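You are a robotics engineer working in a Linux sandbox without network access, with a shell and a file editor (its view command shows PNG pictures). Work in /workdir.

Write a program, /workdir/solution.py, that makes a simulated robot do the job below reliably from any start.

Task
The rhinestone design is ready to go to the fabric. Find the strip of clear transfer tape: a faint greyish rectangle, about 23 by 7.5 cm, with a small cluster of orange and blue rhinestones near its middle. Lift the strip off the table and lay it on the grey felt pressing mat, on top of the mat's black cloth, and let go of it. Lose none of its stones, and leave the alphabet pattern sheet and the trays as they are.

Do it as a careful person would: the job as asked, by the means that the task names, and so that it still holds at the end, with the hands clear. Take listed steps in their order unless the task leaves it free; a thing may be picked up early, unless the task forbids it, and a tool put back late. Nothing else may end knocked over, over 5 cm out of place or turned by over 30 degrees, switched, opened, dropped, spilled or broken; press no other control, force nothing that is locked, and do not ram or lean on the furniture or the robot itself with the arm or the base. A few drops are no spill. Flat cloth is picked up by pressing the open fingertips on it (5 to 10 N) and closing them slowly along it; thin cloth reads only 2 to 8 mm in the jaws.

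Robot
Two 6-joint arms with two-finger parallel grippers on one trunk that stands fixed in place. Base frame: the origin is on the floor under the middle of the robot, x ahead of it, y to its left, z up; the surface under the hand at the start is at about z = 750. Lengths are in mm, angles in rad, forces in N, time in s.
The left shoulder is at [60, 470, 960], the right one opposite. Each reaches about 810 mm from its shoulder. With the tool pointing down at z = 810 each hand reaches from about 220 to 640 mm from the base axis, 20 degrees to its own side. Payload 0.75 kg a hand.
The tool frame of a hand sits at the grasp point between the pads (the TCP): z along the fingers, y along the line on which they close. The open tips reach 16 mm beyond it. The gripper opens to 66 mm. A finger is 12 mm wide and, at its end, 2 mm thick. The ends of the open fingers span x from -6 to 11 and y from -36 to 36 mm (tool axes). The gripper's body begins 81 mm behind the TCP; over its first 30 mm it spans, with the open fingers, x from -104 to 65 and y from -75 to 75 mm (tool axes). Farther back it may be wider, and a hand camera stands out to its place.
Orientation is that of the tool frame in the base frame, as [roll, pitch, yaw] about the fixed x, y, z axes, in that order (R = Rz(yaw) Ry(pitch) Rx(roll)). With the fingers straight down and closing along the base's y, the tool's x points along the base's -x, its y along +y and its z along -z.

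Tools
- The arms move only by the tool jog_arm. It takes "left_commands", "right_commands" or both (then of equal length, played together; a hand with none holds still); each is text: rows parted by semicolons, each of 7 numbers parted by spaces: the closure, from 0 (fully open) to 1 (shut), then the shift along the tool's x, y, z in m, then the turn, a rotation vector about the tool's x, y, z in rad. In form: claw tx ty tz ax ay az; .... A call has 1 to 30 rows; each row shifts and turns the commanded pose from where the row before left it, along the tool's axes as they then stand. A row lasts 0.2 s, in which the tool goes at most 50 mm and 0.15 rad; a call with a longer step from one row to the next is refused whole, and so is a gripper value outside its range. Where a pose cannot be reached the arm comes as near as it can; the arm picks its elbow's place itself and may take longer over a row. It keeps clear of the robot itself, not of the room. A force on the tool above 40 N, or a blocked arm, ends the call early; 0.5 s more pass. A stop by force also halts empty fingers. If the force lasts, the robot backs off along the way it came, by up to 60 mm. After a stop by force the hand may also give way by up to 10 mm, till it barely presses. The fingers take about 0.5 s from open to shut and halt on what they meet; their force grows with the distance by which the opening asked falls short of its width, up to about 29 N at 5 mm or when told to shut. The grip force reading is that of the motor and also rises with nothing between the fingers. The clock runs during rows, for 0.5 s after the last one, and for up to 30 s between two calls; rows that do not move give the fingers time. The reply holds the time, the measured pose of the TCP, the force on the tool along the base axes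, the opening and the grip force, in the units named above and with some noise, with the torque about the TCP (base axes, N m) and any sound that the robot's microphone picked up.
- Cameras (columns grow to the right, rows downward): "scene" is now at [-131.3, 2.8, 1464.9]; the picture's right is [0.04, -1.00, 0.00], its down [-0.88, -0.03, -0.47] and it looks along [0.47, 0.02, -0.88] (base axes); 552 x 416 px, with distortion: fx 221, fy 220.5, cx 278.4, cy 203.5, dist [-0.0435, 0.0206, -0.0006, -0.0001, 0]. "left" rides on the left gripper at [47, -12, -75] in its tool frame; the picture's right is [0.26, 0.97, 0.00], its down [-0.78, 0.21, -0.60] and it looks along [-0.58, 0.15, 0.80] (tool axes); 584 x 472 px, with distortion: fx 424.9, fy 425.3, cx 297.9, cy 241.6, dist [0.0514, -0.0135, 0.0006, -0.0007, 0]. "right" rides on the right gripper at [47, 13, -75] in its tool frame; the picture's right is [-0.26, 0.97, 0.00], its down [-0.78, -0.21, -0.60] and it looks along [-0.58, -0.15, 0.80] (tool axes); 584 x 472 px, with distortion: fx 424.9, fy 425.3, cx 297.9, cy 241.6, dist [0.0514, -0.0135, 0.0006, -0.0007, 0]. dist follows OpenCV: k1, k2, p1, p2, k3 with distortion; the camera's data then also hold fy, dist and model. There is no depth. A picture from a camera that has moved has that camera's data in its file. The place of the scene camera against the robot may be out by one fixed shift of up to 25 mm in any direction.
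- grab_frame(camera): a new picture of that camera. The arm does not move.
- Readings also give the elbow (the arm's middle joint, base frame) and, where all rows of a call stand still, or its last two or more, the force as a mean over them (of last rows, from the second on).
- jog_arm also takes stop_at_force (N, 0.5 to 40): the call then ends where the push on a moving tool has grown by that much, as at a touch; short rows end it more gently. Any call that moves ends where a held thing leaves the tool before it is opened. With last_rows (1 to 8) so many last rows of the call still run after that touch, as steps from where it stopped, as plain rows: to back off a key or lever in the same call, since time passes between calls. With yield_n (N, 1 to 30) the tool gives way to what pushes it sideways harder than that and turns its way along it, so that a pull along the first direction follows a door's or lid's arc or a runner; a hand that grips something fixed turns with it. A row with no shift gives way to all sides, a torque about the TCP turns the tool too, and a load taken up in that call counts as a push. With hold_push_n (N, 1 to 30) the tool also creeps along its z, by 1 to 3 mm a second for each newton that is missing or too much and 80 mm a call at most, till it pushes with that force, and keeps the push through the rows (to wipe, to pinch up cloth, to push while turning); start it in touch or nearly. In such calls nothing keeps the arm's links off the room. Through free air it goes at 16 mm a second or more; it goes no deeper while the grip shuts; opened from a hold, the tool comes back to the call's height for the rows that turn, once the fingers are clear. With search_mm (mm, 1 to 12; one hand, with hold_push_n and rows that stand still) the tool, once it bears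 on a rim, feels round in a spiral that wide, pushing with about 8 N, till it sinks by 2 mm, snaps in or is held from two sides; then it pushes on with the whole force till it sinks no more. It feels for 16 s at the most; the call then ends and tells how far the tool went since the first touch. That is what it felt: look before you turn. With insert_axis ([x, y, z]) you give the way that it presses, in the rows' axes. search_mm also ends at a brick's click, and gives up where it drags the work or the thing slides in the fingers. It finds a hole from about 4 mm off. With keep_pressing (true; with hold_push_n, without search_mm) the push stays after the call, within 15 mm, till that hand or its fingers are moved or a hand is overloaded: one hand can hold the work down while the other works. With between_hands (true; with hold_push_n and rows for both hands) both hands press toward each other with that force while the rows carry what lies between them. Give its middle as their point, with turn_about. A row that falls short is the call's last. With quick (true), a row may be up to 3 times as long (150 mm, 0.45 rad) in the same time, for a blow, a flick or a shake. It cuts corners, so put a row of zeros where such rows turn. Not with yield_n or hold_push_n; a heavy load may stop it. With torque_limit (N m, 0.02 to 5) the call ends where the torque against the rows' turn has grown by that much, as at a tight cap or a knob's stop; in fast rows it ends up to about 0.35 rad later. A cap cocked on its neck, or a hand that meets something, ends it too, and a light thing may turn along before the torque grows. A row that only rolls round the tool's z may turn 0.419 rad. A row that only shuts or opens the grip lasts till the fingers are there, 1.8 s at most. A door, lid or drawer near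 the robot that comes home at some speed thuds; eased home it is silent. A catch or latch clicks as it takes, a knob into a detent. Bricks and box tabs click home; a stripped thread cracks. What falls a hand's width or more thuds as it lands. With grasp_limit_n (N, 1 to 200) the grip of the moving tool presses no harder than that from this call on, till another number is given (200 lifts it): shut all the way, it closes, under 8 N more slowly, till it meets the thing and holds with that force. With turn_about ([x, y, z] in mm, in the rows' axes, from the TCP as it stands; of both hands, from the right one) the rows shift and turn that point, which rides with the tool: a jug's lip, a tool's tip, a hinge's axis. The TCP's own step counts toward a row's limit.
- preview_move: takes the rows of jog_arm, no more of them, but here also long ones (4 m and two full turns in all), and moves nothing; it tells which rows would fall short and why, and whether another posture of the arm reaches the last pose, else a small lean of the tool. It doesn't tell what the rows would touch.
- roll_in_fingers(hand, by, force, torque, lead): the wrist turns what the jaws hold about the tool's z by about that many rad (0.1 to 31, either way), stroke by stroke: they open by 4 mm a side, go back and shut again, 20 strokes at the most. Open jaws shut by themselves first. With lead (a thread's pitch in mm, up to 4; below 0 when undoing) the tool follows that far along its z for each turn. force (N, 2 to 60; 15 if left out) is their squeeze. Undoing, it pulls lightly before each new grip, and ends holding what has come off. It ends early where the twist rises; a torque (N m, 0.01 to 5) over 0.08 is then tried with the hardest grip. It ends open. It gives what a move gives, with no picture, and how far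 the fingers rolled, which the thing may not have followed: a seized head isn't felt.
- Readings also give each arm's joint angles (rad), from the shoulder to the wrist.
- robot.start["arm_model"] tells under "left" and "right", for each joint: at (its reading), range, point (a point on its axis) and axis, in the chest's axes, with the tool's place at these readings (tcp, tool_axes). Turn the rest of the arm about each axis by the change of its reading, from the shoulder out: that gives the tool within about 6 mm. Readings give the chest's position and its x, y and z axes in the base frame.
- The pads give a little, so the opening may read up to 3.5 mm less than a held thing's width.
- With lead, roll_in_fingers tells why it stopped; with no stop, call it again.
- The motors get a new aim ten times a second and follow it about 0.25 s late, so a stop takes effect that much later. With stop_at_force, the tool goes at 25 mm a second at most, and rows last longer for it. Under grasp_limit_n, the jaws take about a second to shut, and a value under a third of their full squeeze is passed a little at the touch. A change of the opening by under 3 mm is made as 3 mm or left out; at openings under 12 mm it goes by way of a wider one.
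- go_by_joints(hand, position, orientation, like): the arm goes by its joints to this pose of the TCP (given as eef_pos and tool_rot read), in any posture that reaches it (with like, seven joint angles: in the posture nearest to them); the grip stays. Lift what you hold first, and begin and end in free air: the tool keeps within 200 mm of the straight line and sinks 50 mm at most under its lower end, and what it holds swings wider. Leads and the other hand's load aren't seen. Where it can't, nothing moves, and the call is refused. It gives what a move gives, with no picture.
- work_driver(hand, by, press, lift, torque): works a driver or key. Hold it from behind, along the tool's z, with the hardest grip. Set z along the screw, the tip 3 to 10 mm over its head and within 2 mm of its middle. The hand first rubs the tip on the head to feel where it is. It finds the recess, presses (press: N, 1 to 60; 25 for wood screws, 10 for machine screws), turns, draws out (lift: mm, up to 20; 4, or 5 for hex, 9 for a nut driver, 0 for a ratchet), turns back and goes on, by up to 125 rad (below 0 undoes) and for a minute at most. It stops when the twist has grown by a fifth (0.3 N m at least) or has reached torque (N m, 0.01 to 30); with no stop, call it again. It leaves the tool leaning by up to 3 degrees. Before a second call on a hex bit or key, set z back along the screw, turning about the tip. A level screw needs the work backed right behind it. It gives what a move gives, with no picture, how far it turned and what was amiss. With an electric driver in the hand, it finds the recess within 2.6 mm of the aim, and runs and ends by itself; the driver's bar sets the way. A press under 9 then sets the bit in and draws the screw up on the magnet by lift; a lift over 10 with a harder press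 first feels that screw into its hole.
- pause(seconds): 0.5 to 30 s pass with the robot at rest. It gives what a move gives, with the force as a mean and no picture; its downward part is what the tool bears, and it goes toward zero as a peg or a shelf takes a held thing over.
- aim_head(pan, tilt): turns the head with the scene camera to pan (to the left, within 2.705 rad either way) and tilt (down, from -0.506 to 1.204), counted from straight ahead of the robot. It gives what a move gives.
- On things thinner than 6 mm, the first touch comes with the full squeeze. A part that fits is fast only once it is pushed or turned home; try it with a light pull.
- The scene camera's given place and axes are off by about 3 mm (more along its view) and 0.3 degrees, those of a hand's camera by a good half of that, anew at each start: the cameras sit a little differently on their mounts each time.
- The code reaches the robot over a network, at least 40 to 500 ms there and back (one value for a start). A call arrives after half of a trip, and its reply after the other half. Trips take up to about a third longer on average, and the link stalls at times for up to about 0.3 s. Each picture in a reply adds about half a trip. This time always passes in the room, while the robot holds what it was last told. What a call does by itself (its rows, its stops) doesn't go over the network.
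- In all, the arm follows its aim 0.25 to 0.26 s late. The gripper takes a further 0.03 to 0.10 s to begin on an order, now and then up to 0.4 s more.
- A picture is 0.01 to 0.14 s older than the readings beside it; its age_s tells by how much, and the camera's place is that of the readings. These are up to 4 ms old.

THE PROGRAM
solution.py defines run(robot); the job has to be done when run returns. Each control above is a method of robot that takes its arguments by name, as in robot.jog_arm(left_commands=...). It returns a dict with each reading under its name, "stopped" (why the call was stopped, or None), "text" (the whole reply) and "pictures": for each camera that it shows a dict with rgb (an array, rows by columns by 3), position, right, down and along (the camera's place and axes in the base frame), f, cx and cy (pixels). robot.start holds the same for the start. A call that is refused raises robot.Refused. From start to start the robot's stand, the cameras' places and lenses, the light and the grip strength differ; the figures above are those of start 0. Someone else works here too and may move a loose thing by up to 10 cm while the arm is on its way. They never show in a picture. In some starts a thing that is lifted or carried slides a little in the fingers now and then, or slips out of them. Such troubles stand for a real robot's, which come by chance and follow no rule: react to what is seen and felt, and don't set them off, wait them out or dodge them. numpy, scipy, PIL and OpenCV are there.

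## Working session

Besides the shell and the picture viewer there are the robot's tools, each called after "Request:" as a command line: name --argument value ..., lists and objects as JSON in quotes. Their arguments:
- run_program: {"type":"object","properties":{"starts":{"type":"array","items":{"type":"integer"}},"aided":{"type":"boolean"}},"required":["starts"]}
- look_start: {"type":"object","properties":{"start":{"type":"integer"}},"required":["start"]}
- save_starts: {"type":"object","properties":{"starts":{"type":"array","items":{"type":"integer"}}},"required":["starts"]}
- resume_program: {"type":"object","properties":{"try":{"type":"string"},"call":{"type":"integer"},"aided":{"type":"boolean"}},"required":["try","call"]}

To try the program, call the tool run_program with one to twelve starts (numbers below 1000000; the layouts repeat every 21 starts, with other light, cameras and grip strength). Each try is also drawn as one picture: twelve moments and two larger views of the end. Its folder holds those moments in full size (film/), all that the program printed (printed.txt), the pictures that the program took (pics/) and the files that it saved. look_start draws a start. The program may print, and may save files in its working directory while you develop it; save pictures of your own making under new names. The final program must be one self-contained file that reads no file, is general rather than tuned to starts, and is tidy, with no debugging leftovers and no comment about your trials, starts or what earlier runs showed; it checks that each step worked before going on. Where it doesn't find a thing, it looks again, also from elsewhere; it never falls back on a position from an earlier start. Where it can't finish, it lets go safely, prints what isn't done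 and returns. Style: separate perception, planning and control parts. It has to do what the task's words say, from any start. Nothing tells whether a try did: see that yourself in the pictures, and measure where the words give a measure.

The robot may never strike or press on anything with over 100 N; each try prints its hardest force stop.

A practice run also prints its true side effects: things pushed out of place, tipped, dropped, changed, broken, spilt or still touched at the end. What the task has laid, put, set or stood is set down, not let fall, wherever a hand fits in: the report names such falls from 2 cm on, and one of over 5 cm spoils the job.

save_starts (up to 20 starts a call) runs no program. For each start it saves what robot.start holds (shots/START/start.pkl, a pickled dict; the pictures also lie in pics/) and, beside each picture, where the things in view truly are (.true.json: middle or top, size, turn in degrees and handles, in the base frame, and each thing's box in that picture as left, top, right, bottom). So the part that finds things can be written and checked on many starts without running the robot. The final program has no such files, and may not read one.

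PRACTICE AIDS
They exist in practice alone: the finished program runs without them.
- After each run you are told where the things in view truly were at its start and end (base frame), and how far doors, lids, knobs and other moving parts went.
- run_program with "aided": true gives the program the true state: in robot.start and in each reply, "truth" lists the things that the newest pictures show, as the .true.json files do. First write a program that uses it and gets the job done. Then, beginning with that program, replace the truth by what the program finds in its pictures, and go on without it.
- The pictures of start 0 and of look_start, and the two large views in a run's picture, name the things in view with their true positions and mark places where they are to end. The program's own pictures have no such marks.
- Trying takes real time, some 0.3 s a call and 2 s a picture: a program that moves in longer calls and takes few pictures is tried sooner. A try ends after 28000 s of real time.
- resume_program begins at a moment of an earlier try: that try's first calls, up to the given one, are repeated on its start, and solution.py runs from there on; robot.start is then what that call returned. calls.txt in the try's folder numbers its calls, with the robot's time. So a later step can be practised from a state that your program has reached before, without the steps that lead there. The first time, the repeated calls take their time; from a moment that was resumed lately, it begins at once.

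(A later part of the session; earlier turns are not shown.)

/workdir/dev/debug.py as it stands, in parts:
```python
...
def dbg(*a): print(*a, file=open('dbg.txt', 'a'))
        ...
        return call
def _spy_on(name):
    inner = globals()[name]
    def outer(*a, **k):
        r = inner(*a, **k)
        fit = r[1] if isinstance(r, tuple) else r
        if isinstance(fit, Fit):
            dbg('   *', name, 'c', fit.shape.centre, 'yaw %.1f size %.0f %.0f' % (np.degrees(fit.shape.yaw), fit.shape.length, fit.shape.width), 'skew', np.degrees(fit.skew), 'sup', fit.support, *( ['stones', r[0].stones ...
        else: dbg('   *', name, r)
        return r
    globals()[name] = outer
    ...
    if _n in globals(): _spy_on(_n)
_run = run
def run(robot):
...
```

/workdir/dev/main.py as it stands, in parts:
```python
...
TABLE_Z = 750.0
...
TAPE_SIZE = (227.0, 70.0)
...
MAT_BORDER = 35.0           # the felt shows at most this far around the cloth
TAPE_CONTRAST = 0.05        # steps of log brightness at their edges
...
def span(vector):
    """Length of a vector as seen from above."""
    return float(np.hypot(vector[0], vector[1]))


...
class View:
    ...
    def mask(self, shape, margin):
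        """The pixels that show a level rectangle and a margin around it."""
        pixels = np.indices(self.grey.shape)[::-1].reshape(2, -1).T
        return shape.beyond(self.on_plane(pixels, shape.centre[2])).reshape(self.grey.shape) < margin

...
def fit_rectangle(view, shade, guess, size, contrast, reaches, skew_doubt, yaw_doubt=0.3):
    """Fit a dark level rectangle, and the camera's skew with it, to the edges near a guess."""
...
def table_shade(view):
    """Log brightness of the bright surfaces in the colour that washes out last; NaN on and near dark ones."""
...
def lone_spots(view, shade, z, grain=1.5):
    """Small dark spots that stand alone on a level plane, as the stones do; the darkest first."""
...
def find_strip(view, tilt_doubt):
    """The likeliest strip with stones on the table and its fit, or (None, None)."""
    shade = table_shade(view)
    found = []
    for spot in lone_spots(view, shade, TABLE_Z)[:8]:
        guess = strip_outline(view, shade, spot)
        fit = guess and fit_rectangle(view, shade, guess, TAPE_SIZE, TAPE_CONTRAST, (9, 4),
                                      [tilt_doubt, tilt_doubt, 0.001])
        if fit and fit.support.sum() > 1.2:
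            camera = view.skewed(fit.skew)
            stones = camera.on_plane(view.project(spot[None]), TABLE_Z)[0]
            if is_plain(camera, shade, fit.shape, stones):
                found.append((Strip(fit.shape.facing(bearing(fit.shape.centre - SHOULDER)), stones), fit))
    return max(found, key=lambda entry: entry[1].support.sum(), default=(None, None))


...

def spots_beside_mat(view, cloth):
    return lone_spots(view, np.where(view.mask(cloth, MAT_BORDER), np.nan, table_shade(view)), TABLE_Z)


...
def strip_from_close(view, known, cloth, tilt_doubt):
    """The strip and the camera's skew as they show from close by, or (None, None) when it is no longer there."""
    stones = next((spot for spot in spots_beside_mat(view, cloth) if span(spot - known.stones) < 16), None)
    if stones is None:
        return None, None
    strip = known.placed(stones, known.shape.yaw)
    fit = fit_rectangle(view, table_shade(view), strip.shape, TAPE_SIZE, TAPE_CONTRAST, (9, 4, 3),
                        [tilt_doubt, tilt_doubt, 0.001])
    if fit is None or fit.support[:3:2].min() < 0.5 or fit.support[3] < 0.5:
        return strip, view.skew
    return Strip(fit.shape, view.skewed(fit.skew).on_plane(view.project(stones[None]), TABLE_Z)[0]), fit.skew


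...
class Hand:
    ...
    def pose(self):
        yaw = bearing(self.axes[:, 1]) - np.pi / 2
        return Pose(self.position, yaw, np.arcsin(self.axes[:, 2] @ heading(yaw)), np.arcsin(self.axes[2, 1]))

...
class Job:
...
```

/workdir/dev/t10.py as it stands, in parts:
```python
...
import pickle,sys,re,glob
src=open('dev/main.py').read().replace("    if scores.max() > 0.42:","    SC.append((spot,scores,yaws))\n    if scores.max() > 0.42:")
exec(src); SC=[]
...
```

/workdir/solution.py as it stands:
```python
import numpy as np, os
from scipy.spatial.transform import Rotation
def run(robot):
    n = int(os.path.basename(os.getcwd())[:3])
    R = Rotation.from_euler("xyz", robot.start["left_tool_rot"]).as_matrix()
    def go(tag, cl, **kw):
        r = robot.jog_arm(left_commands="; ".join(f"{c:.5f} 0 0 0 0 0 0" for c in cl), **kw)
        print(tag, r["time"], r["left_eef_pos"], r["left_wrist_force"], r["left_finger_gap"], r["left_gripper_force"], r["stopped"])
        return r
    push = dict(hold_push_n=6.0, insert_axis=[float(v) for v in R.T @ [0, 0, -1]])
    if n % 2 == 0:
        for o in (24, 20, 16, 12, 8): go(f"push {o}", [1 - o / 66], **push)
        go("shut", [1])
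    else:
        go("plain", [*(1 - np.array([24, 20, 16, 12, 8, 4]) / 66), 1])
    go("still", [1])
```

View /workdir/v.png

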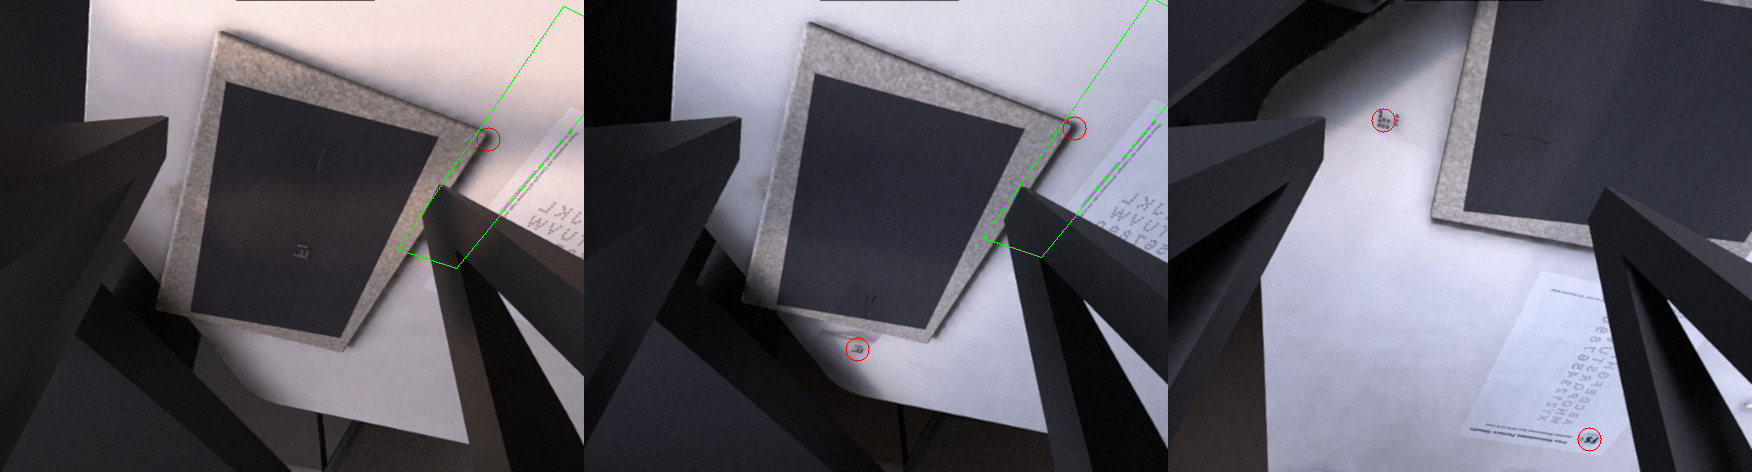

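```bash
cd /workdir && python3 - <<'EOF'
s=open('dev/main.py').read()
def sub(a,b):
    global s
    assert s.count(a)==1,(s.count(a),a)
    s=s.replace(a,b)
sub('''def spots_beside_mat(view, cloth):
    return lone_spots(view, np.where(view.mask(cloth, MAT_BORDER), np.nan, table_shade(view)), TABLE_Z)
''','''def shade_beside_mat(view, cloth):
    return np.where(view.mask(cloth, MAT_BORDER), np.nan, table_shade(view))
''')
sub('''    shade = table_shade(view)
    for spot in spots_beside_mat(view, cloth)[:6]:''','''    shade = shade_beside_mat(view, cloth)
    for spot in lone_spots(view, shade, TABLE_Z)[:6]:''')
sub('''    stones = next((spot for spot in spots_beside_mat(view, cloth) if span(spot - known.stones) < 16), None)
''','''    shade = shade_beside_mat(view, cloth)
    stones = next((spot for spot in lone_spots(view, shade, TABLE_Z) if span(spot - known.stones) < 16), None)
''')
sub('''    fit = fit_rectangle(view, table_shade(view), strip.shape, TAPE_SIZE, TAPE_CONTRAST, (9, 4, 3),
                        [tilt_doubt, tilt_doubt, 0.001])
    if fit is None or fit.support[:3:2].min() < 0.5 or fit.support[3] < 0.5:''','''    fit = fit_rectangle(view, shade, strip.shape, TAPE_SIZE, TAPE_CONTRAST, (9, 4, 3), [tilt_doubt, tilt_doubt, 0.001])
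    if fit is None or np.sort(fit.support)[1] < 0.5:''')
open('dev/main.py','w').write(s)
d=open('dev/debug.py').read()
a=d.index('def _spy_on'); b=d.index('_run = run')
d=d[:a]+'''def _fmt(r):
    if isinstance(r, tuple): return ' | '.join(_fmt(x) for x in r)
    if isinstance(r, Rectangle): return 'c %s yaw %.1f size %.0f %.0f' % (r.centre, np.degrees(r.yaw), r.length, r.width)
    if isinstance(r, Fit): return _fmt(r.shape) + ' skew %s sup %s' % (np.degrees(r.skew), r.support)
    if isinstance(r, Strip): return _fmt(r.shape) + ' stones %s' % r.stones
    if isinstance(r, np.ndarray): return 'skew %s' % np.degrees(r)
    return str(r)
def _spy_on(name):
    inner = globals()[name]
    def outer(*a, **k):
        r = inner(*a, **k); dbg('   *', name, _fmt(r)); return r
    globals()[name] = outer
for _n in ('find_cloth', 'find_strip', 'strip_on_table', 'strip_on_cloth', 'strip_from_close', 'roll_correction'): _spy_on(_n)
_pinch = Job.pinch
def _spy_pinch(self):
    roll = np.degrees(self.hand.pose.roll); r = _pinch(self)
    dbg(f'   * PINCH roll {roll:.2f} want {np.degrees(self.roll):.2f} gap {self.hand.gap} gf {self.hand.reading["left_gripper_force"]} ok {r}'); return r
Job.pinch = _spy_pinch
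'''+d[b:]
open('dev/debug.py','w').write(d)
EOF
cat > dev/rep.py <<'EOF'
import sys,re,numpy as np
num=lambda s:np.array([float(x) for x in re.findall(r'-?\d+\.?\d*',s)])
for d in sys.argv[1:]:
    L=open(d+'/dbg.txt').read().split('\n'); ev=[]; tape=None; trims=0
    for l in L:
        if 'PINCH' in l: ev.append(re.sub(r' want 0.00| ok True','',l.split('PINCH')[1].strip()))
        if 'INJECT' in l: ev.append('DROP')
        if 'SOUND' in l: ev.append(l.strip())
        if 'stop=' in l and 'stop=None' not in l: ev.append('STOP '+l[:l.index(']')+1]+l.split('stop=')[1][30:70])
        if 'roll_correction' in l: ev.append('corr '+l.split()[-1])
        if 'strip_from_close None' in l: ev.append('moved')
        if 'strip_on_cloth' in l: ev.append('cloth:'+('None' if 'None' in l else 'seen'))
        if l.strip().startswith('tape c'): tape=l
    n=[l for l in L if l.startswith('[')][-1].split()[0][1:]
    out=open(d+'/printed.txt').read().strip().split('\n')[-1][:110]
    print(d.split('_start')[-1],f'calls {n};','; '.join(ev),'|',out)
EOF
python3 dev/t10.py runs/011_start109 runs/013_start20[345] | grep table; cat dev/main.py dev/debug.py > solution.py
```

```text
011_start109 37 grab loca table None 0.00/0.16
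013_start203 26 grab loca table (array([-2.,  0.]), 1) 0.59/0.12
013_start203 28 grab _one table (array([-3.,  2.]), -2) 0.00/0.28 0.43/0.20
013_start203 30 grab _one table (array([-4.,  3.]), -4) 0.00/0.33 0.51/0.20
013_start204 38 grab loca table (array([2., 1.]), -1) 0.47/0.21
013_start204 40 grab _one table None 0.00/0.20 0.00/0.50 0.00/0.26
013_start204 42 grab _one table (array([-2.,  2.]), -4) 0.00/0.36 0.43/0.27
013_start205 25 grab loca table None 0.04/0.07 0.00/0.15
013_start205 27 grab _one table None 0.00/0.24 0.00/0.15 0.00/0.22
013_start205 29 grab _one table None 0.00/0.29 0.05/0.06
```

Request:
run_program --starts '[206,204,101,103,107,111,312,313,314,315,316,317]' --aided true

```text
start 206: the program ran to its end; ended at 57 s after 34 calls; force stops 0; side effects: none; picture: runs/018_start206/film.png
truly, at the start (base frame, mm): transfer tape middle [445.0, -38.0, 750.0], its own corners [[547.0, -96.0, 750.0], [392.0, 68.0, 750.0], [342.0, 21.0, 750.0], [497.0, -143.0, 750.0]], 100% lying open; pressing mat top [336.0, 230.0, 762.0], turned -135.0 degrees; tray of orange stones middle [537.0, 481.0, 755.0], turned 135.0 degrees; tray of green stones middle [643.0, 375.0, 755.0], turned 135.0 degrees; black patch middle [334.0, 228.0, 762.0], its own corners [[350.0, 379.0, 762.0], [189.0, 187.0, 762.0], [319.0, 78.0, 762.0], [480.0, 270.0, 762.0]], 100% lying open; pressing mat middle [336.0, 230.0, 756.0], turned -135.0 degrees; pattern sheet middle [601.0, 64.0, 750.0], its own corners [[779.0, 25.0, 750.0], [578.0, 244.0, 750.0], [423.0, 102.0, 750.0], [624.0, -117.0, 750.0]], 100% lying open; tray of purple stones middle [749.0, 269.0, 755.0], turned 135.0 degrees; tray of blue stones middle [749.0, 156.0, 755.0], turned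 135.0 degrees; roll of transfer tape middle [615.0, -354.0, 784.0], turned 135.0 degrees
truly, at the end (base frame, mm): transfer tape middle [325.0, 232.0, 766.0], its own corners [[264.0, 132.0, 763.0], [423.0, 285.0, 762.0], [390.0, 322.0, 764.0], [219.0, 183.0, 763.0]], 97% lying open; pressing mat top [336.0, 230.0, 762.0], turned -135.0 degrees; tray of orange stones middle [537.0, 481.0, 755.0], turned 135.0 degrees; black patch middle [334.0, 228.0, 762.0], its own corners [[350.0, 379.0, 762.0], [189.0, 187.0, 762.0], [319.0, 78.0, 762.0], [480.0, 270.0, 762.0]], 100% lying open; pressing mat middle [336.0, 230.0, 756.0], turned -135.0 degrees; tray of green stones middle [643.0, 375.0, 755.0], turned 135.0 degrees; roll of transfer tape middle [615.0, -354.0, 784.0], turned 135.0 degrees; pot lid middle [658.0, -420.0, 772.0], turned 135.0 degrees; red stone pot middle [658.0, -420.0, 761.0], turned 135.0 degrees; tray of purple stones middle [749.0, 269.0, 755.0], turned 135.0 degrees
truly, parts that move: tweezer leg turns from 0 (shut) to 4 (open) degrees: -0 at the start, -0 to -0 on the way, -0 at the end
The strip lies on the black cloth.

start 204: the program ran to its end; ended at 50 s after 34 calls; force stops 0; side effects: none; picture: runs/018_start204/film.png
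truly, at the start (base frame, mm): transfer tape middle [515.0, -38.0, 750.0], its own corners [[617.0, -96.0, 750.0], [463.0, 68.0, 750.0], [413.0, 21.0, 750.0], [568.0, -143.0, 750.0]], 100% lying open; pressing mat top [407.0, 230.0, 762.0], turned -135.0 degrees; black patch middle [405.0, 228.0, 762.0], its own corners [[420.0, 379.0, 762.0], [260.0, 187.0, 762.0], [390.0, 78.0, 762.0], [551.0, 270.0, 762.0]], 100% lying open; pressing mat middle [407.0, 230.0, 756.0], turned -135.0 degrees; tray of orange stones middle [608.0, 481.0, 755.0], turned 135.0 degrees; tray of green stones middle [714.0, 375.0, 755.0], turned 135.0 degrees; pattern sheet middle [672.0, 64.0, 750.0], its own corners [[849.0, 25.0, 750.0], [649.0, 244.0, 750.0], [494.0, 102.0, 750.0], [694.0, -117.0, 750.0]], 100% lying open
truly, at the end (base frame, mm): transfer tape middle [390.0, 236.0, 766.0], its own corners [[326.0, 138.0, 763.0], [493.0, 288.0, 763.0], [462.0, 325.0, 767.0], [282.0, 191.0, 763.0]], 97% lying open; pressing mat top [407.0, 230.0, 762.0], turned -135.0 degrees; tray of orange stones middle [608.0, 481.0, 755.0], turned 135.0 degrees; black patch middle [405.0, 228.0, 762.0], its own corners [[420.0, 379.0, 762.0], [260.0, 187.0, 762.0], [390.0, 78.0, 762.0], [551.0, 270.0, 762.0]], 100% lying open; pressing mat middle [407.0, 230.0, 756.0], turned -135.0 degrees; tray of green stones middle [714.0, 375.0, 755.0], turned 135.0 degrees; roll of transfer tape middle [686.0, -354.0, 784.0], turned 135.0 degrees; tray of purple stones middle [820.0, 269.0, 755.0], turned 135.0 degrees
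truly, parts that move: tweezer leg turns from 0 (shut) to 4 (open) degrees: -0 at the start, -0 to -0 on the way, -0 at the end
The strip lies on the black cloth.

start 101: the program ran to its end; ended at 61 s after 35 calls; force stops 0; side effects: none; picture: runs/018_start101/film.png
truly, at the start (base frame, mm): transfer tape middle [445.0, -38.0, 750.0], its own corners [[547.0, -96.0, 750.0], [392.0, 68.0, 750.0], [342.0, 21.0, 750.0], [497.0, -143.0, 750.0]], 100% lying open; pressing mat top [336.0, 230.0, 762.0], turned -135.0 degrees; black patch middle [334.0, 228.0, 762.0], its own corners [[350.0, 379.0, 762.0], [189.0, 187.0, 762.0], [319.0, 78.0, 762.0], [480.0, 270.0, 762.0]], 100% lying open; pressing mat middle [336.0, 230.0, 756.0], turned -135.0 degrees; tray of orange stones middle [537.0, 481.0, 755.0], turned 135.0 degrees; tray of green stones middle [643.0, 375.0, 755.0], turned 135.0 degrees; pattern sheet middle [601.0, 64.0, 750.0], its own corners [[779.0, 25.0, 750.0], [578.0, 244.0, 750.0], [423.0, 102.0, 750.0], [624.0, -117.0, 750.0]], 100% lying open; tray of purple stones middle [749.0, 269.0, 755.0], turned 135.0 degrees; roll of transfer tape middle [615.0, -354.0, 784.0], turned 135.0 degrees
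truly, at the end (base frame, mm): transfer tape middle [326.0, 233.0, 766.0], its own corners [[263.0, 134.0, 763.0], [426.0, 289.0, 765.0], [391.0, 326.0, 765.0], [219.0, 186.0, 763.0]], 97% lying open; pressing mat top [336.0, 230.0, 762.0], turned -135.0 degrees; tray of orange stones middle [537.0, 481.0, 755.0], turned 135.0 degrees; black patch middle [334.0, 228.0, 762.0], its own corners [[350.0, 379.0, 762.0], [189.0, 187.0, 762.0], [319.0, 78.0, 762.0], [480.0, 270.0, 762.0]], 100% lying open; pressing mat middle [336.0, 230.0, 756.0], turned -135.0 degrees; tray of green stones middle [643.0, 375.0, 755.0], turned 135.0 degrees; roll of transfer tape middle [615.0, -354.0, 784.0], turned 135.0 degrees; pot lid middle [658.0, -420.0, 772.0], turned 135.0 degrees; red stone pot middle [658.0, -420.0, 761.0], turned 135.0 degrees; tray of purple stones middle [749.0, 269.0, 755.0], turned 135.0 degrees
truly, parts that move: tweezer leg turns from 0 (shut) to 4 (open) degrees: -0 at the start, -0 to -0 on the way, -0 at the end
The strip lies on the black cloth.

start 103: the program ran to its end; ended at 54 s after 33 calls; force stops 0; side effects: none; picture: runs/018_start103/film.png
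truly, at the start (base frame, mm): transfer tape middle [445.0, -38.0, 750.0], its own corners [[547.0, -96.0, 750.0], [392.0, 68.0, 750.0], [342.0, 21.0, 750.0], [497.0, -143.0, 750.0]], 100% lying open; pressing mat top [336.0, 230.0, 762.0], turned -135.0 degrees; tray of orange stones middle [537.0, 481.0, 755.0], turned 135.0 degrees; black patch middle [334.0, 228.0, 762.0], its own corners [[350.0, 379.0, 762.0], [189.0, 187.0, 762.0], [319.0, 78.0, 762.0], [480.0, 270.0, 762.0]], 100% lying open; pressing mat middle [336.0, 230.0, 756.0], turned -135.0 degrees; tray of green stones middle [643.0, 375.0, 755.0], turned 135.0 degrees; pattern sheet middle [601.0, 64.0, 750.0], its own corners [[779.0, 25.0, 750.0], [578.0, 244.0, 750.0], [423.0, 102.0, 750.0], [624.0, -117.0, 750.0]], 100% lying open; tray of purple stones middle [749.0, 269.0, 755.0], turned 135.0 degrees
truly, at the end (base frame, mm): transfer tape middle [324.0, 236.0, 768.0], its own corners [[269.0, 134.0, 763.0], [417.0, 288.0, 763.0], [384.0, 329.0, 764.0], [221.0, 183.0, 763.0]], 94% lying open; pressing mat top [336.0, 230.0, 762.0], turned -135.0 degrees; tray of orange stones middle [537.0, 481.0, 755.0], turned 135.0 degrees; black patch middle [334.0, 228.0, 762.0], its own corners [[350.0, 379.0, 762.0], [189.0, 187.0, 762.0], [319.0, 78.0, 762.0], [480.0, 270.0, 762.0]], 100% lying open; pressing mat middle [336.0, 230.0, 756.0], turned -135.0 degrees; tray of green stones middle [643.0, 375.0, 755.0], turned 135.0 degrees; roll of transfer tape middle [615.0, -354.0, 784.0], turned 135.0 degrees; pot lid middle [658.0, -420.0, 772.0], turned 135.0 degrees; red stone pot middle [658.0, -420.0, 761.0], turned 135.0 degrees
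truly, parts that move: tweezer leg turns from 0 (shut) to 4 (open) degrees: -0 at the start, -0 to -0 on the way, -0 at the end
The strip lies on the black cloth.

start 107: the program ran to its end; ended at 71 s after 46 calls; force stops 0; side effects: none; picture: runs/018_start107/film.png
truly, at the start (base frame, mm): transfer tape middle [445.0, -38.0, 750.0], its own corners [[547.0, -96.0, 750.0], [392.0, 68.0, 750.0], [342.0, 21.0, 750.0], [497.0, -143.0, 750.0]], 100% lying open; pressing mat top [336.0, 230.0, 762.0], turned -135.0 degrees; black patch middle [334.0, 228.0, 762.0], its own corners [[350.0, 379.0, 762.0], [189.0, 187.0, 762.0], [319.0, 78.0, 762.0], [480.0, 270.0, 762.0]], 100% lying open; pressing mat middle [336.0, 230.0, 756.0], turned -135.0 degrees; tray of orange stones middle [537.0, 481.0, 755.0], turned 135.0 degrees; pattern sheet middle [601.0, 64.0, 750.0], its own corners [[779.0, 25.0, 750.0], [578.0, 244.0, 750.0], [423.0, 102.0, 750.0], [624.0, -117.0, 750.0]], 100% lying open; tray of green stones middle [643.0, 375.0, 755.0], turned 135.0 degrees; tray of purple stones middle [749.0, 269.0, 755.0], turned 135.0 degrees; tray of blue stones middle [749.0, 156.0, 755.0], turned 135.0 degrees
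truly, at the end (base frame, mm): transfer tape middle [327.0, 233.0, 767.0], its own corners [[269.0, 131.0, 763.0], [422.0, 294.0, 763.0], [388.0, 326.0, 767.0], [222.0, 181.0, 763.0]], 95% lying open; pressing mat top [336.0, 230.0, 762.0], turned -135.0 degrees; tray of orange stones middle [537.0, 481.0, 755.0], turned 135.0 degrees; black patch middle [334.0, 228.0, 762.0], its own corners [[350.0, 379.0, 762.0], [189.0, 187.0, 762.0], [319.0, 78.0, 762.0], [480.0, 270.0, 762.0]], 100% lying open; pressing mat middle [336.0, 230.0, 756.0], turned -135.0 degrees; tray of green stones middle [643.0, 375.0, 755.0], turned 135.0 degrees; roll of transfer tape middle [615.0, -354.0, 784.0], turned 135.0 degrees; pot lid middle [658.0, -420.0, 772.0], turned 135.0 degrees; red stone pot middle [658.0, -420.0, 761.0], turned 135.0 degrees
truly, parts that move: tweezer leg turns from 0 (shut) to 4 (open) degrees: -0 at the start, -0 to -0 on the way, -0 at the end
The strip lies on the black cloth.

start 111: the program ran to its end; ended at 58 s after 37 calls; force stops 0; side effects: none; picture: runs/018_start111/film.png
truly, at the start (base frame, mm): transfer tape middle [515.0, -38.0, 750.0], its own corners [[617.0, -96.0, 750.0], [463.0, 68.0, 750.0], [413.0, 21.0, 750.0], [568.0, -143.0, 750.0]], 100% lying open; pressing mat top [407.0, 230.0, 762.0], turned -135.0 degrees; black patch middle [405.0, 228.0, 762.0], its own corners [[420.0, 379.0, 762.0], [260.0, 187.0, 762.0], [390.0, 78.0, 762.0], [551.0, 270.0, 762.0]], 100% lying open; pressing mat middle [407.0, 230.0, 756.0], turned -135.0 degrees; tray of orange stones middle [608.0, 481.0, 755.0], turned 135.0 degrees; tray of green stones middle [714.0, 375.0, 755.0], turned 135.0 degrees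; pattern sheet middle [672.0, 64.0, 750.0], its own corners [[849.0, 25.0, 750.0], [649.0, 244.0, 750.0], [494.0, 102.0, 750.0], [694.0, -117.0, 750.0]], 100% lying open
truly, at the end (base frame, mm): transfer tape middle [395.0, 236.0, 767.0], its own corners [[336.0, 136.0, 763.0], [490.0, 290.0, 764.0], [464.0, 326.0, 764.0], [290.0, 186.0, 763.0]], 94% lying open; pressing mat top [407.0, 230.0, 762.0], turned -135.0 degrees; tray of orange stones middle [608.0, 481.0, 755.0], turned 135.0 degrees; black patch middle [405.0, 228.0, 762.0], its own corners [[420.0, 379.0, 762.0], [260.0, 187.0, 762.0], [390.0, 78.0, 762.0], [551.0, 270.0, 762.0]], 100% lying open; pressing mat middle [407.0, 230.0, 756.0], turned -135.0 degrees; tray of green stones middle [714.0, 375.0, 755.0], turned 135.0 degrees; roll of transfer tape middle [686.0, -354.0, 784.0], turned 135.0 degrees; tray of purple stones middle [820.0, 269.0, 755.0], turned 135.0 degrees
truly, parts that move: tweezer leg turns from 0 (shut) to 4 (open) degrees: -0 at the start, -0 to -0 on the way, -0 at the end
The strip lies on the black cloth.

start 312: the program ran to its end; ended at 55 s after 35 calls; force stops 0; side effects: none; picture: runs/018_start312/film.png
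truly, at the start (base frame, mm): transfer tape middle [480.0, -73.0, 750.0], its own corners [[582.0, -132.0, 750.0], [427.0, 33.0, 750.0], [378.0, -14.0, 750.0], [532.0, -179.0, 750.0]], 100% lying open; pressing mat top [371.0, 194.0, 762.0], turned -135.0 degrees; black patch middle [370.0, 193.0, 762.0], its own corners [[385.0, 343.0, 762.0], [224.0, 152.0, 762.0], [355.0, 43.0, 762.0], [515.0, 234.0, 762.0]], 100% lying open; pressing mat middle [371.0, 194.0, 756.0], turned -135.0 degrees; tray of orange stones middle [572.0, 446.0, 755.0], turned 135.0 degrees; tray of green stones middle [678.0, 340.0, 755.0], turned 135.0 degrees; pattern sheet middle [636.0, 28.0, 750.0], its own corners [[814.0, -11.0, 750.0], [614.0, 209.0, 750.0], [459.0, 67.0, 750.0], [659.0, -152.0, 750.0]], 100% lying open
truly, at the end (base frame, mm): transfer tape middle [353.0, 200.0, 766.0], its own corners [[286.0, 103.0, 763.0], [456.0, 250.0, 764.0], [420.0, 289.0, 765.0], [244.0, 157.0, 763.0]], 97% lying open; pressing mat top [371.0, 194.0, 762.0], turned -135.0 degrees; tray of orange stones middle [572.0, 446.0, 755.0], turned 135.0 degrees; black patch middle [370.0, 193.0, 762.0], its own corners [[385.0, 343.0, 762.0], [225.0, 152.0, 762.0], [355.0, 43.0, 762.0], [516.0, 234.0, 762.0]], 100% lying open; pressing mat middle [371.0, 194.0, 756.0], turned -135.0 degrees; tray of green stones middle [678.0, 340.0, 755.0], turned 135.0 degrees; roll of transfer tape middle [651.0, -389.0, 784.0], turned 135.0 degrees; tray of purple stones middle [784.0, 234.0, 755.0], turned 135.0 degrees
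truly, parts that move: tweezer leg turns from 0 (shut) to 4 (open) degrees: -0 at the start, -0 to -0 on the way, -0 at the end
The strip lies on the black cloth.

start 313: the program ran to its end; ended at 61 s after 33 calls; force stops 0; side effects: none; picture: runs/018_start313/film.png
truly, at the start (base frame, mm): transfer tape middle [445.0, -38.0, 750.0], its own corners [[547.0, -96.0, 750.0], [392.0, 68.0, 750.0], [342.0, 21.0, 750.0], [497.0, -143.0, 750.0]], 100% lying open; pressing mat top [336.0, 230.0, 762.0], turned -135.0 degrees; tray of orange stones middle [537.0, 481.0, 755.0], turned 135.0 degrees; black patch middle [334.0, 228.0, 762.0], its own corners [[350.0, 379.0, 762.0], [189.0, 187.0, 762.0], [319.0, 78.0, 762.0], [480.0, 270.0, 762.0]], 100% lying open; pressing mat middle [336.0, 230.0, 756.0], turned -135.0 degrees; tray of green stones middle [643.0, 375.0, 755.0], turned 135.0 degrees; pattern sheet middle [601.0, 64.0, 750.0], its own corners [[779.0, 25.0, 750.0], [578.0, 244.0, 750.0], [423.0, 102.0, 750.0], [624.0, -117.0, 750.0]], 100% lying open; tray of purple stones middle [749.0, 269.0, 755.0], turned 135.0 degrees
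truly, at the end (base frame, mm): transfer tape middle [321.0, 237.0, 767.0], its own corners [[261.0, 137.0, 763.0], [417.0, 291.0, 763.0], [389.0, 327.0, 766.0], [215.0, 187.0, 763.0]], 95% lying open; pressing mat top [336.0, 230.0, 762.0], turned -135.0 degrees; tray of orange stones middle [537.0, 481.0, 755.0], turned 135.0 degrees; black patch middle [334.0, 228.0, 762.0], its own corners [[350.0, 379.0, 762.0], [189.0, 187.0, 762.0], [319.0, 78.0, 762.0], [480.0, 270.0, 762.0]], 100% lying open; pressing mat middle [336.0, 230.0, 756.0], turned -135.0 degrees; tray of green stones middle [643.0, 375.0, 755.0], turned 135.0 degrees; roll of transfer tape middle [615.0, -354.0, 784.0], turned 135.0 degrees; pot lid middle [658.0, -420.0, 772.0], turned 135.0 degrees; red stone pot middle [658.0, -420.0, 761.0], turned 135.0 degrees; tray of purple stones middle [749.0, 269.0, 755.0], turned 135.0 degrees
truly, parts that move: tweezer leg turns from 0 (shut) to 4 (open) degrees: -0 at the start, -0 to -0 on the way, -0 at the end
The strip lies on the black cloth.

start 314: the program ran to its end; ended at 55 s after 33 calls; force stops 0; side effects: none; picture: runs/018_start314/film.png
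truly, at the start (base frame, mm): transfer tape middle [445.0, -38.0, 750.0], its own corners [[547.0, -96.0, 750.0], [392.0, 68.0, 750.0], [342.0, 21.0, 750.0], [497.0, -143.0, 750.0]], 100% lying open; pressing mat top [336.0, 230.0, 762.0], turned -135.0 degrees; black patch middle [334.0, 228.0, 762.0], its own corners [[350.0, 379.0, 762.0], [189.0, 187.0, 762.0], [319.0, 78.0, 762.0], [480.0, 270.0, 762.0]], 100% lying open; pressing mat middle [336.0, 230.0, 756.0], turned -135.0 degrees; pattern sheet middle [601.0, 64.0, 750.0], its own corners [[779.0, 25.0, 750.0], [578.0, 244.0, 750.0], [423.0, 102.0, 750.0], [624.0, -117.0, 750.0]], 100% lying open; tray of orange stones middle [537.0, 481.0, 755.0], turned 135.0 degrees; tray of green stones middle [643.0, 375.0, 755.0], turned 135.0 degrees; roll of transfer tape middle [615.0, -354.0, 784.0], turned 135.0 degrees
truly, at the end (base frame, mm): transfer tape middle [322.0, 231.0, 766.0], its own corners [[259.0, 133.0, 763.0], [423.0, 283.0, 763.0], [385.0, 324.0, 766.0], [215.0, 184.0, 763.0]], 97% lying open; pressing mat top [336.0, 230.0, 762.0], turned -135.0 degrees; tray of orange stones middle [537.0, 481.0, 755.0], turned 135.0 degrees; black patch middle [334.0, 228.0, 762.0], its own corners [[350.0, 379.0, 762.0], [189.0, 187.0, 762.0], [319.0, 78.0, 762.0], [480.0, 270.0, 762.0]], 100% lying open; pressing mat middle [336.0, 230.0, 756.0], turned -135.0 degrees; tray of green stones middle [643.0, 375.0, 755.0], turned 135.0 degrees; roll of transfer tape middle [615.0, -354.0, 784.0], turned 135.0 degrees; pot lid middle [658.0, -420.0, 772.0], turned 135.0 degrees; red stone pot middle [658.0, -420.0, 761.0], turned 135.0 degrees; tray of purple stones middle [749.0, 269.0, 755.0],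 turned 135.0 degrees
truly, parts that move: tweezer leg turns from 0 (shut) to 4 (open) degrees: -0 at the start, -0 to -0 on the way, -0 at the end
The strip lies on the black cloth.

start 315: the program ran to its end; ended at 58 s after 43 calls; force stops 0; side effects: none; picture: runs/018_start315/film.png
truly, at the start (base frame, mm): transfer tape middle [515.0, -38.0, 750.0], its own corners [[617.0, -96.0, 750.0], [463.0, 68.0, 750.0], [413.0, 21.0, 750.0], [568.0, -143.0, 750.0]], 100% lying open; pressing mat top [407.0, 230.0, 762.0], turned -135.0 degrees; black patch middle [405.0, 228.0, 762.0], its own corners [[420.0, 379.0, 762.0], [260.0, 187.0, 762.0], [390.0, 78.0, 762.0], [551.0, 270.0, 762.0]], 100% lying open; pressing mat middle [407.0, 230.0, 756.0], turned -135.0 degrees; pattern sheet middle [672.0, 64.0, 750.0], its own corners [[849.0, 25.0, 750.0], [649.0, 244.0, 750.0], [494.0, 102.0, 750.0], [694.0, -117.0, 750.0]], 100% lying open; tray of orange stones middle [608.0, 481.0, 755.0], turned 135.0 degrees; tray of green stones middle [714.0, 375.0, 755.0], turned 135.0 degrees
truly, at the end (base frame, mm): transfer tape middle [400.0, 228.0, 766.0], its own corners [[352.0, 121.0, 763.0], [491.0, 295.0, 763.0], [455.0, 327.0, 767.0], [301.0, 167.0, 763.0]], 96% lying open; pressing mat top [407.0, 230.0, 762.0], turned -135.0 degrees; tray of orange stones middle [608.0, 481.0, 755.0], turned 135.0 degrees; black patch middle [405.0, 228.0, 762.0], its own corners [[420.0, 379.0, 762.0], [260.0, 187.0, 762.0], [390.0, 78.0, 762.0], [551.0, 270.0, 762.0]], 100% lying open; pressing mat middle [407.0, 230.0, 756.0], turned -135.0 degrees; tray of green stones middle [714.0, 375.0, 755.0], turned 135.0 degrees; roll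 of transfer tape middle [686.0, -354.0, 784.0], turned 135.0 degrees; tray of purple stones middle [820.0, 269.0, 755.0], turned 135.0 degrees
truly, parts that move: tweezer leg turns from 0 (shut) to 4 (open) degrees: -0 at the start, -0 to -0 on the way, -0 at the end
The strip lies on the black cloth.

start 316: the program ran to its end; ended at 54 s after 34 calls; force stops 0; side effects: none; picture: runs/018_start316/film.png
truly, at the start (base frame, mm): transfer tape middle [480.0, -73.0, 750.0], its own corners [[582.0, -132.0, 750.0], [427.0, 33.0, 750.0], [378.0, -14.0, 750.0], [532.0, -179.0, 750.0]], 100% lying open; pressing mat top [371.0, 194.0, 762.0], turned -135.0 degrees; black patch middle [370.0, 193.0, 762.0], its own corners [[385.0, 343.0, 762.0], [224.0, 152.0, 762.0], [355.0, 43.0, 762.0], [515.0, 234.0, 762.0]], 100% lying open; pressing mat middle [371.0, 194.0, 756.0], turned -135.0 degrees; tray of orange stones middle [572.0, 446.0, 755.0], turned 135.0 degrees; tray of green stones middle [678.0, 340.0, 755.0], turned 135.0 degrees; pattern sheet middle [636.0, 28.0, 750.0], its own corners [[814.0, -11.0, 750.0], [614.0, 209.0, 750.0], [459.0, 67.0, 750.0], [659.0, -152.0, 750.0]], 100% lying open; roll of transfer tape middle [651.0, -389.0, 784.0], turned 135.0 degrees; tray of purple stones middle [784.0, 234.0, 755.0], turned 135.0 degrees; pink sorting tray middle [738.0, -317.0, 755.0], turned -130.0 degrees
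truly, at the end (base frame, mm): transfer tape middle [359.0, 193.0, 766.0], its own corners [[301.0, 91.0, 763.0], [458.0, 252.0, 763.0], [424.0, 289.0, 765.0], [254.0, 141.0, 763.0]], 97% lying open; pressing mat top [371.0, 194.0, 762.0], turned -135.0 degrees; tray of orange stones middle [572.0, 446.0, 755.0], turned 135.0 degrees; black patch middle [370.0, 193.0, 762.0], its own corners [[385.0, 343.0, 762.0], [224.0, 152.0, 762.0], [355.0, 43.0, 762.0], [515.0, 234.0, 762.0]], 100% lying open; pressing mat middle [371.0, 194.0, 756.0], turned -135.0 degrees; tray of green stones middle [678.0, 340.0, 755.0], turned 135.0 degrees; roll of transfer tape middle [651.0, -389.0, 784.0], turned 135.0 degrees; tray of purple stones middle [784.0, 234.0, 755.0], turned 135.0 degrees
truly, parts that move: tweezer leg turns from 0 (shut) to 4 (open) degrees: -0 at the start, -0 to -0 on the way, -0 at the end
The strip lies on the black cloth.

start 317: the program ran to its end; ended at 15 s after 13 calls; force stops 0; side effects: none; picture: runs/018_start317/film.png
truly, at the start (base frame, mm): transfer tape middle [445.0, -38.0, 750.0], its own corners [[547.0, -96.0, 750.0], [392.0, 68.0, 750.0], [342.0, 21.0, 750.0], [497.0, -143.0, 750.0]], 100% lying open; pressing mat top [336.0, 230.0, 762.0], turned -135.0 degrees; black patch middle [334.0, 228.0, 762.0], its own corners [[350.0, 379.0, 762.0], [189.0, 187.0, 762.0], [319.0, 78.0, 762.0], [480.0, 270.0, 762.0]], 100% lying open; pressing mat middle [336.0, 230.0, 756.0], turned -135.0 degrees; pattern sheet middle [601.0, 64.0, 750.0], its own corners [[779.0, 25.0, 750.0], [578.0, 244.0, 750.0], [423.0, 102.0, 750.0], [624.0, -117.0, 750.0]], 100% lying open; tray of orange stones middle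 [537.0, 481.0, 755.0], turned 135.0 degrees; tray of green stones middle [643.0, 375.0, 755.0], turned 135.0 degrees
truly, at the end (base frame, mm): transfer tape middle [445.0, -38.0, 750.0], its own corners [[547.0, -96.0, 750.0], [392.0, 68.0, 750.0], [342.0, 21.0, 750.0], [497.0, -143.0, 750.0]], 100% lying open; pressing mat top [336.0, 230.0, 762.0], turned -135.0 degrees; black patch middle [334.0, 228.0, 762.0], its own corners [[350.0, 379.0, 762.0], [189.0, 187.0, 762.0], [319.0, 78.0, 762.0], [480.0, 270.0, 762.0]], 100% lying open; tray of orange stones middle [537.0, 481.0, 755.0], turned 135.0 degrees; pressing mat middle [336.0, 230.0, 756.0], turned -135.0 degrees; tray of green stones middle [643.0, 375.0, 755.0], turned 135.0 degrees; roll of transfer tape middle [615.0, -354.0, 784.0], turned 135.0 degrees; pot lid middle [658.0, -420.0, 772.0], turned 135.0 degrees; tray of purple stones middle [749.0, 269.0, 755.0], turned 135.0 degrees; pattern sheet middle [601.0, 64.0, 750.0], its own corners [[779.0, 25.0, 750.0], [578.0, 244.0, 750.0], [423.0, 102.0, 750.0], [624.0, -117.0, 750.0]], 100% lying open; red stone pot middle [658.0, -420.0, 761.0], turned 135.0 degrees
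Not done: the strip of tape is not laid on the black cloth (the black cloth could not be seen from the hand).
```

```bash
cd /workdir; python3 dev/rep.py runs/018_* | cut -c1-150; grep -v "tape c" runs/018_start317/dbg.txt | cut -c1-160; python3 - <<'EOF'
import pickle,cv2,numpy as np
log=pickle.load(open('runs/018_start317/log.pkl','rb'))
ims=[cv2.resize(np.asarray(list(r['pictures'].values())[0]['rgb'])[...,::-1],(500,400)) for t,r,l in log]
cv2.imwrite('v.png',np.hstack([ims[1],ims[2],ims[5]]))
EOF
```

```text
101 calls 35; roll -0.22 gap 1.4 gf 33.1; cloth:seen | The strip lies on the black cloth.
103 calls 33; roll -0.06 gap 1.6 gf 12.3; cloth:seen | The strip lies on the black cloth.
107 calls 46; roll 0.08 gap 1.7 gf 4.0; cloth:seen | The strip lies on the black cloth.
111 calls 37; roll 0.03 gap 2.0 gf 3.3; cloth:seen | The strip lies on the black cloth.
204 calls 34; roll 0.20 gap 1.5 gf 33.4; cloth:seen | The strip lies on the black cloth.
206 calls 34; roll 0.07 gap 1.6 gf 18.1; cloth:seen | The strip lies on the black cloth.
312 calls 35; roll 0.19 gap 1.7 gf 4.1; cloth:seen | The strip lies on the black cloth.
313 calls 33; roll 0.16 gap 1.7 gf 11.0; cloth:seen | The strip lies on the black cloth.
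314 calls 33; roll -0.12 gap 1.6 gf 7.3; cloth:seen | The strip lies on the black cloth.
315 calls 43; roll -0.01 gap 1.5 gf 10.0; cloth:seen | The strip lies on the black cloth.
316 calls 34; roll 0.03 gap 1.5 gf 24.9; cloth:seen | The strip lies on the black cloth.
317 calls 13;  | Not done: the strip of tape is not laid on the black cloth (the black cloth could not be seen from the hand).
   * find_strip None | None
   * find_strip c [442.4 -44.9 750. ] yaw -50.1 size 228 69 stones [469.2 -40.7 750. ] | c [442.4 -44.9 750. ] yaw 129.9 size 228 69 skew [-2.1 -2.   0. ] sup [
[1 jog_ park_other_hand] t=3.6 p=[ 355.3  219.7 1023.5] rot=[3.135, -0.009, 3.14] F=[-1.8  0.8 -0.1] gap=66.0 gf=0.1 stop=None
[2 grab cloth_from_head] scene []
   * find_cloth c [338.5 227.5 762. ] yaw 50.2 size 253 172 skew [-0.  0.  0.] sup [1.  1.  0.9 0.8]
[3 jog_ locate_cloth] t=8.6 p=[ 417.7  399.8 1005.5] rot=[-3.14, 0.01, 0.88] F=[-8.4  0.9 -4.2] gap=66.0 gf=0.0 stop=None
[4 grab cloth_from_head] scene []
   * find_cloth c [338.4 227.5 762. ] yaw 50.2 size 253 172 skew [-0.  0.  0.] sup [1.  1.  0.9 0.8]
[5 grab locate_cloth] left []
   * find_cloth None
[6 grab cloth_from_head] scene []
   * find_cloth c [338.4 227.5 762. ] yaw 50.2 size 253 172 skew [-0.  0.  0.] sup [1.  1.  0.9 0.8]
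[7 jog_ locate_cloth] t=11.4 p=[ 431.5  425.7 1048.9] rot=[3.127, -0.004, 0.876] F=[-13.9   0.5  -7. ] gap=66.0 gf=0.0 stop=None
[8 grab cloth_from_head] scene []
   * find_cloth c [338.3 227.5 762. ] yaw 50.2 size 253 172 skew [-0.  0.  0.] sup [1.  1.  0.9 0.8]
[9 grab locate_cloth] left []
   * find_cloth None
[10 grab cloth_from_head] scene []
   * find_cloth c [338.4 227.5 762. ] yaw 50.2 size 253 172 skew [-0.  0.  0.] sup [1.  1.  0.9 0.8]
[11 jog_ locate_cloth] t=14.3 p=[412.3 383.  979.1] rot=[3.141, -0.003, 0.871] F=[1.6 0.4 4.5] gap=66.0 gf=0.1 stop=None
[12 grab cloth_from_head] scene []
   * find_cloth c [338.4 227.5 762. ] yaw 50.2 size 253 172 skew [-0.  0.  0.] sup [1.  1.  0.9 0.8]
[13 grab locate_cloth] left []
   * find_cloth None
```

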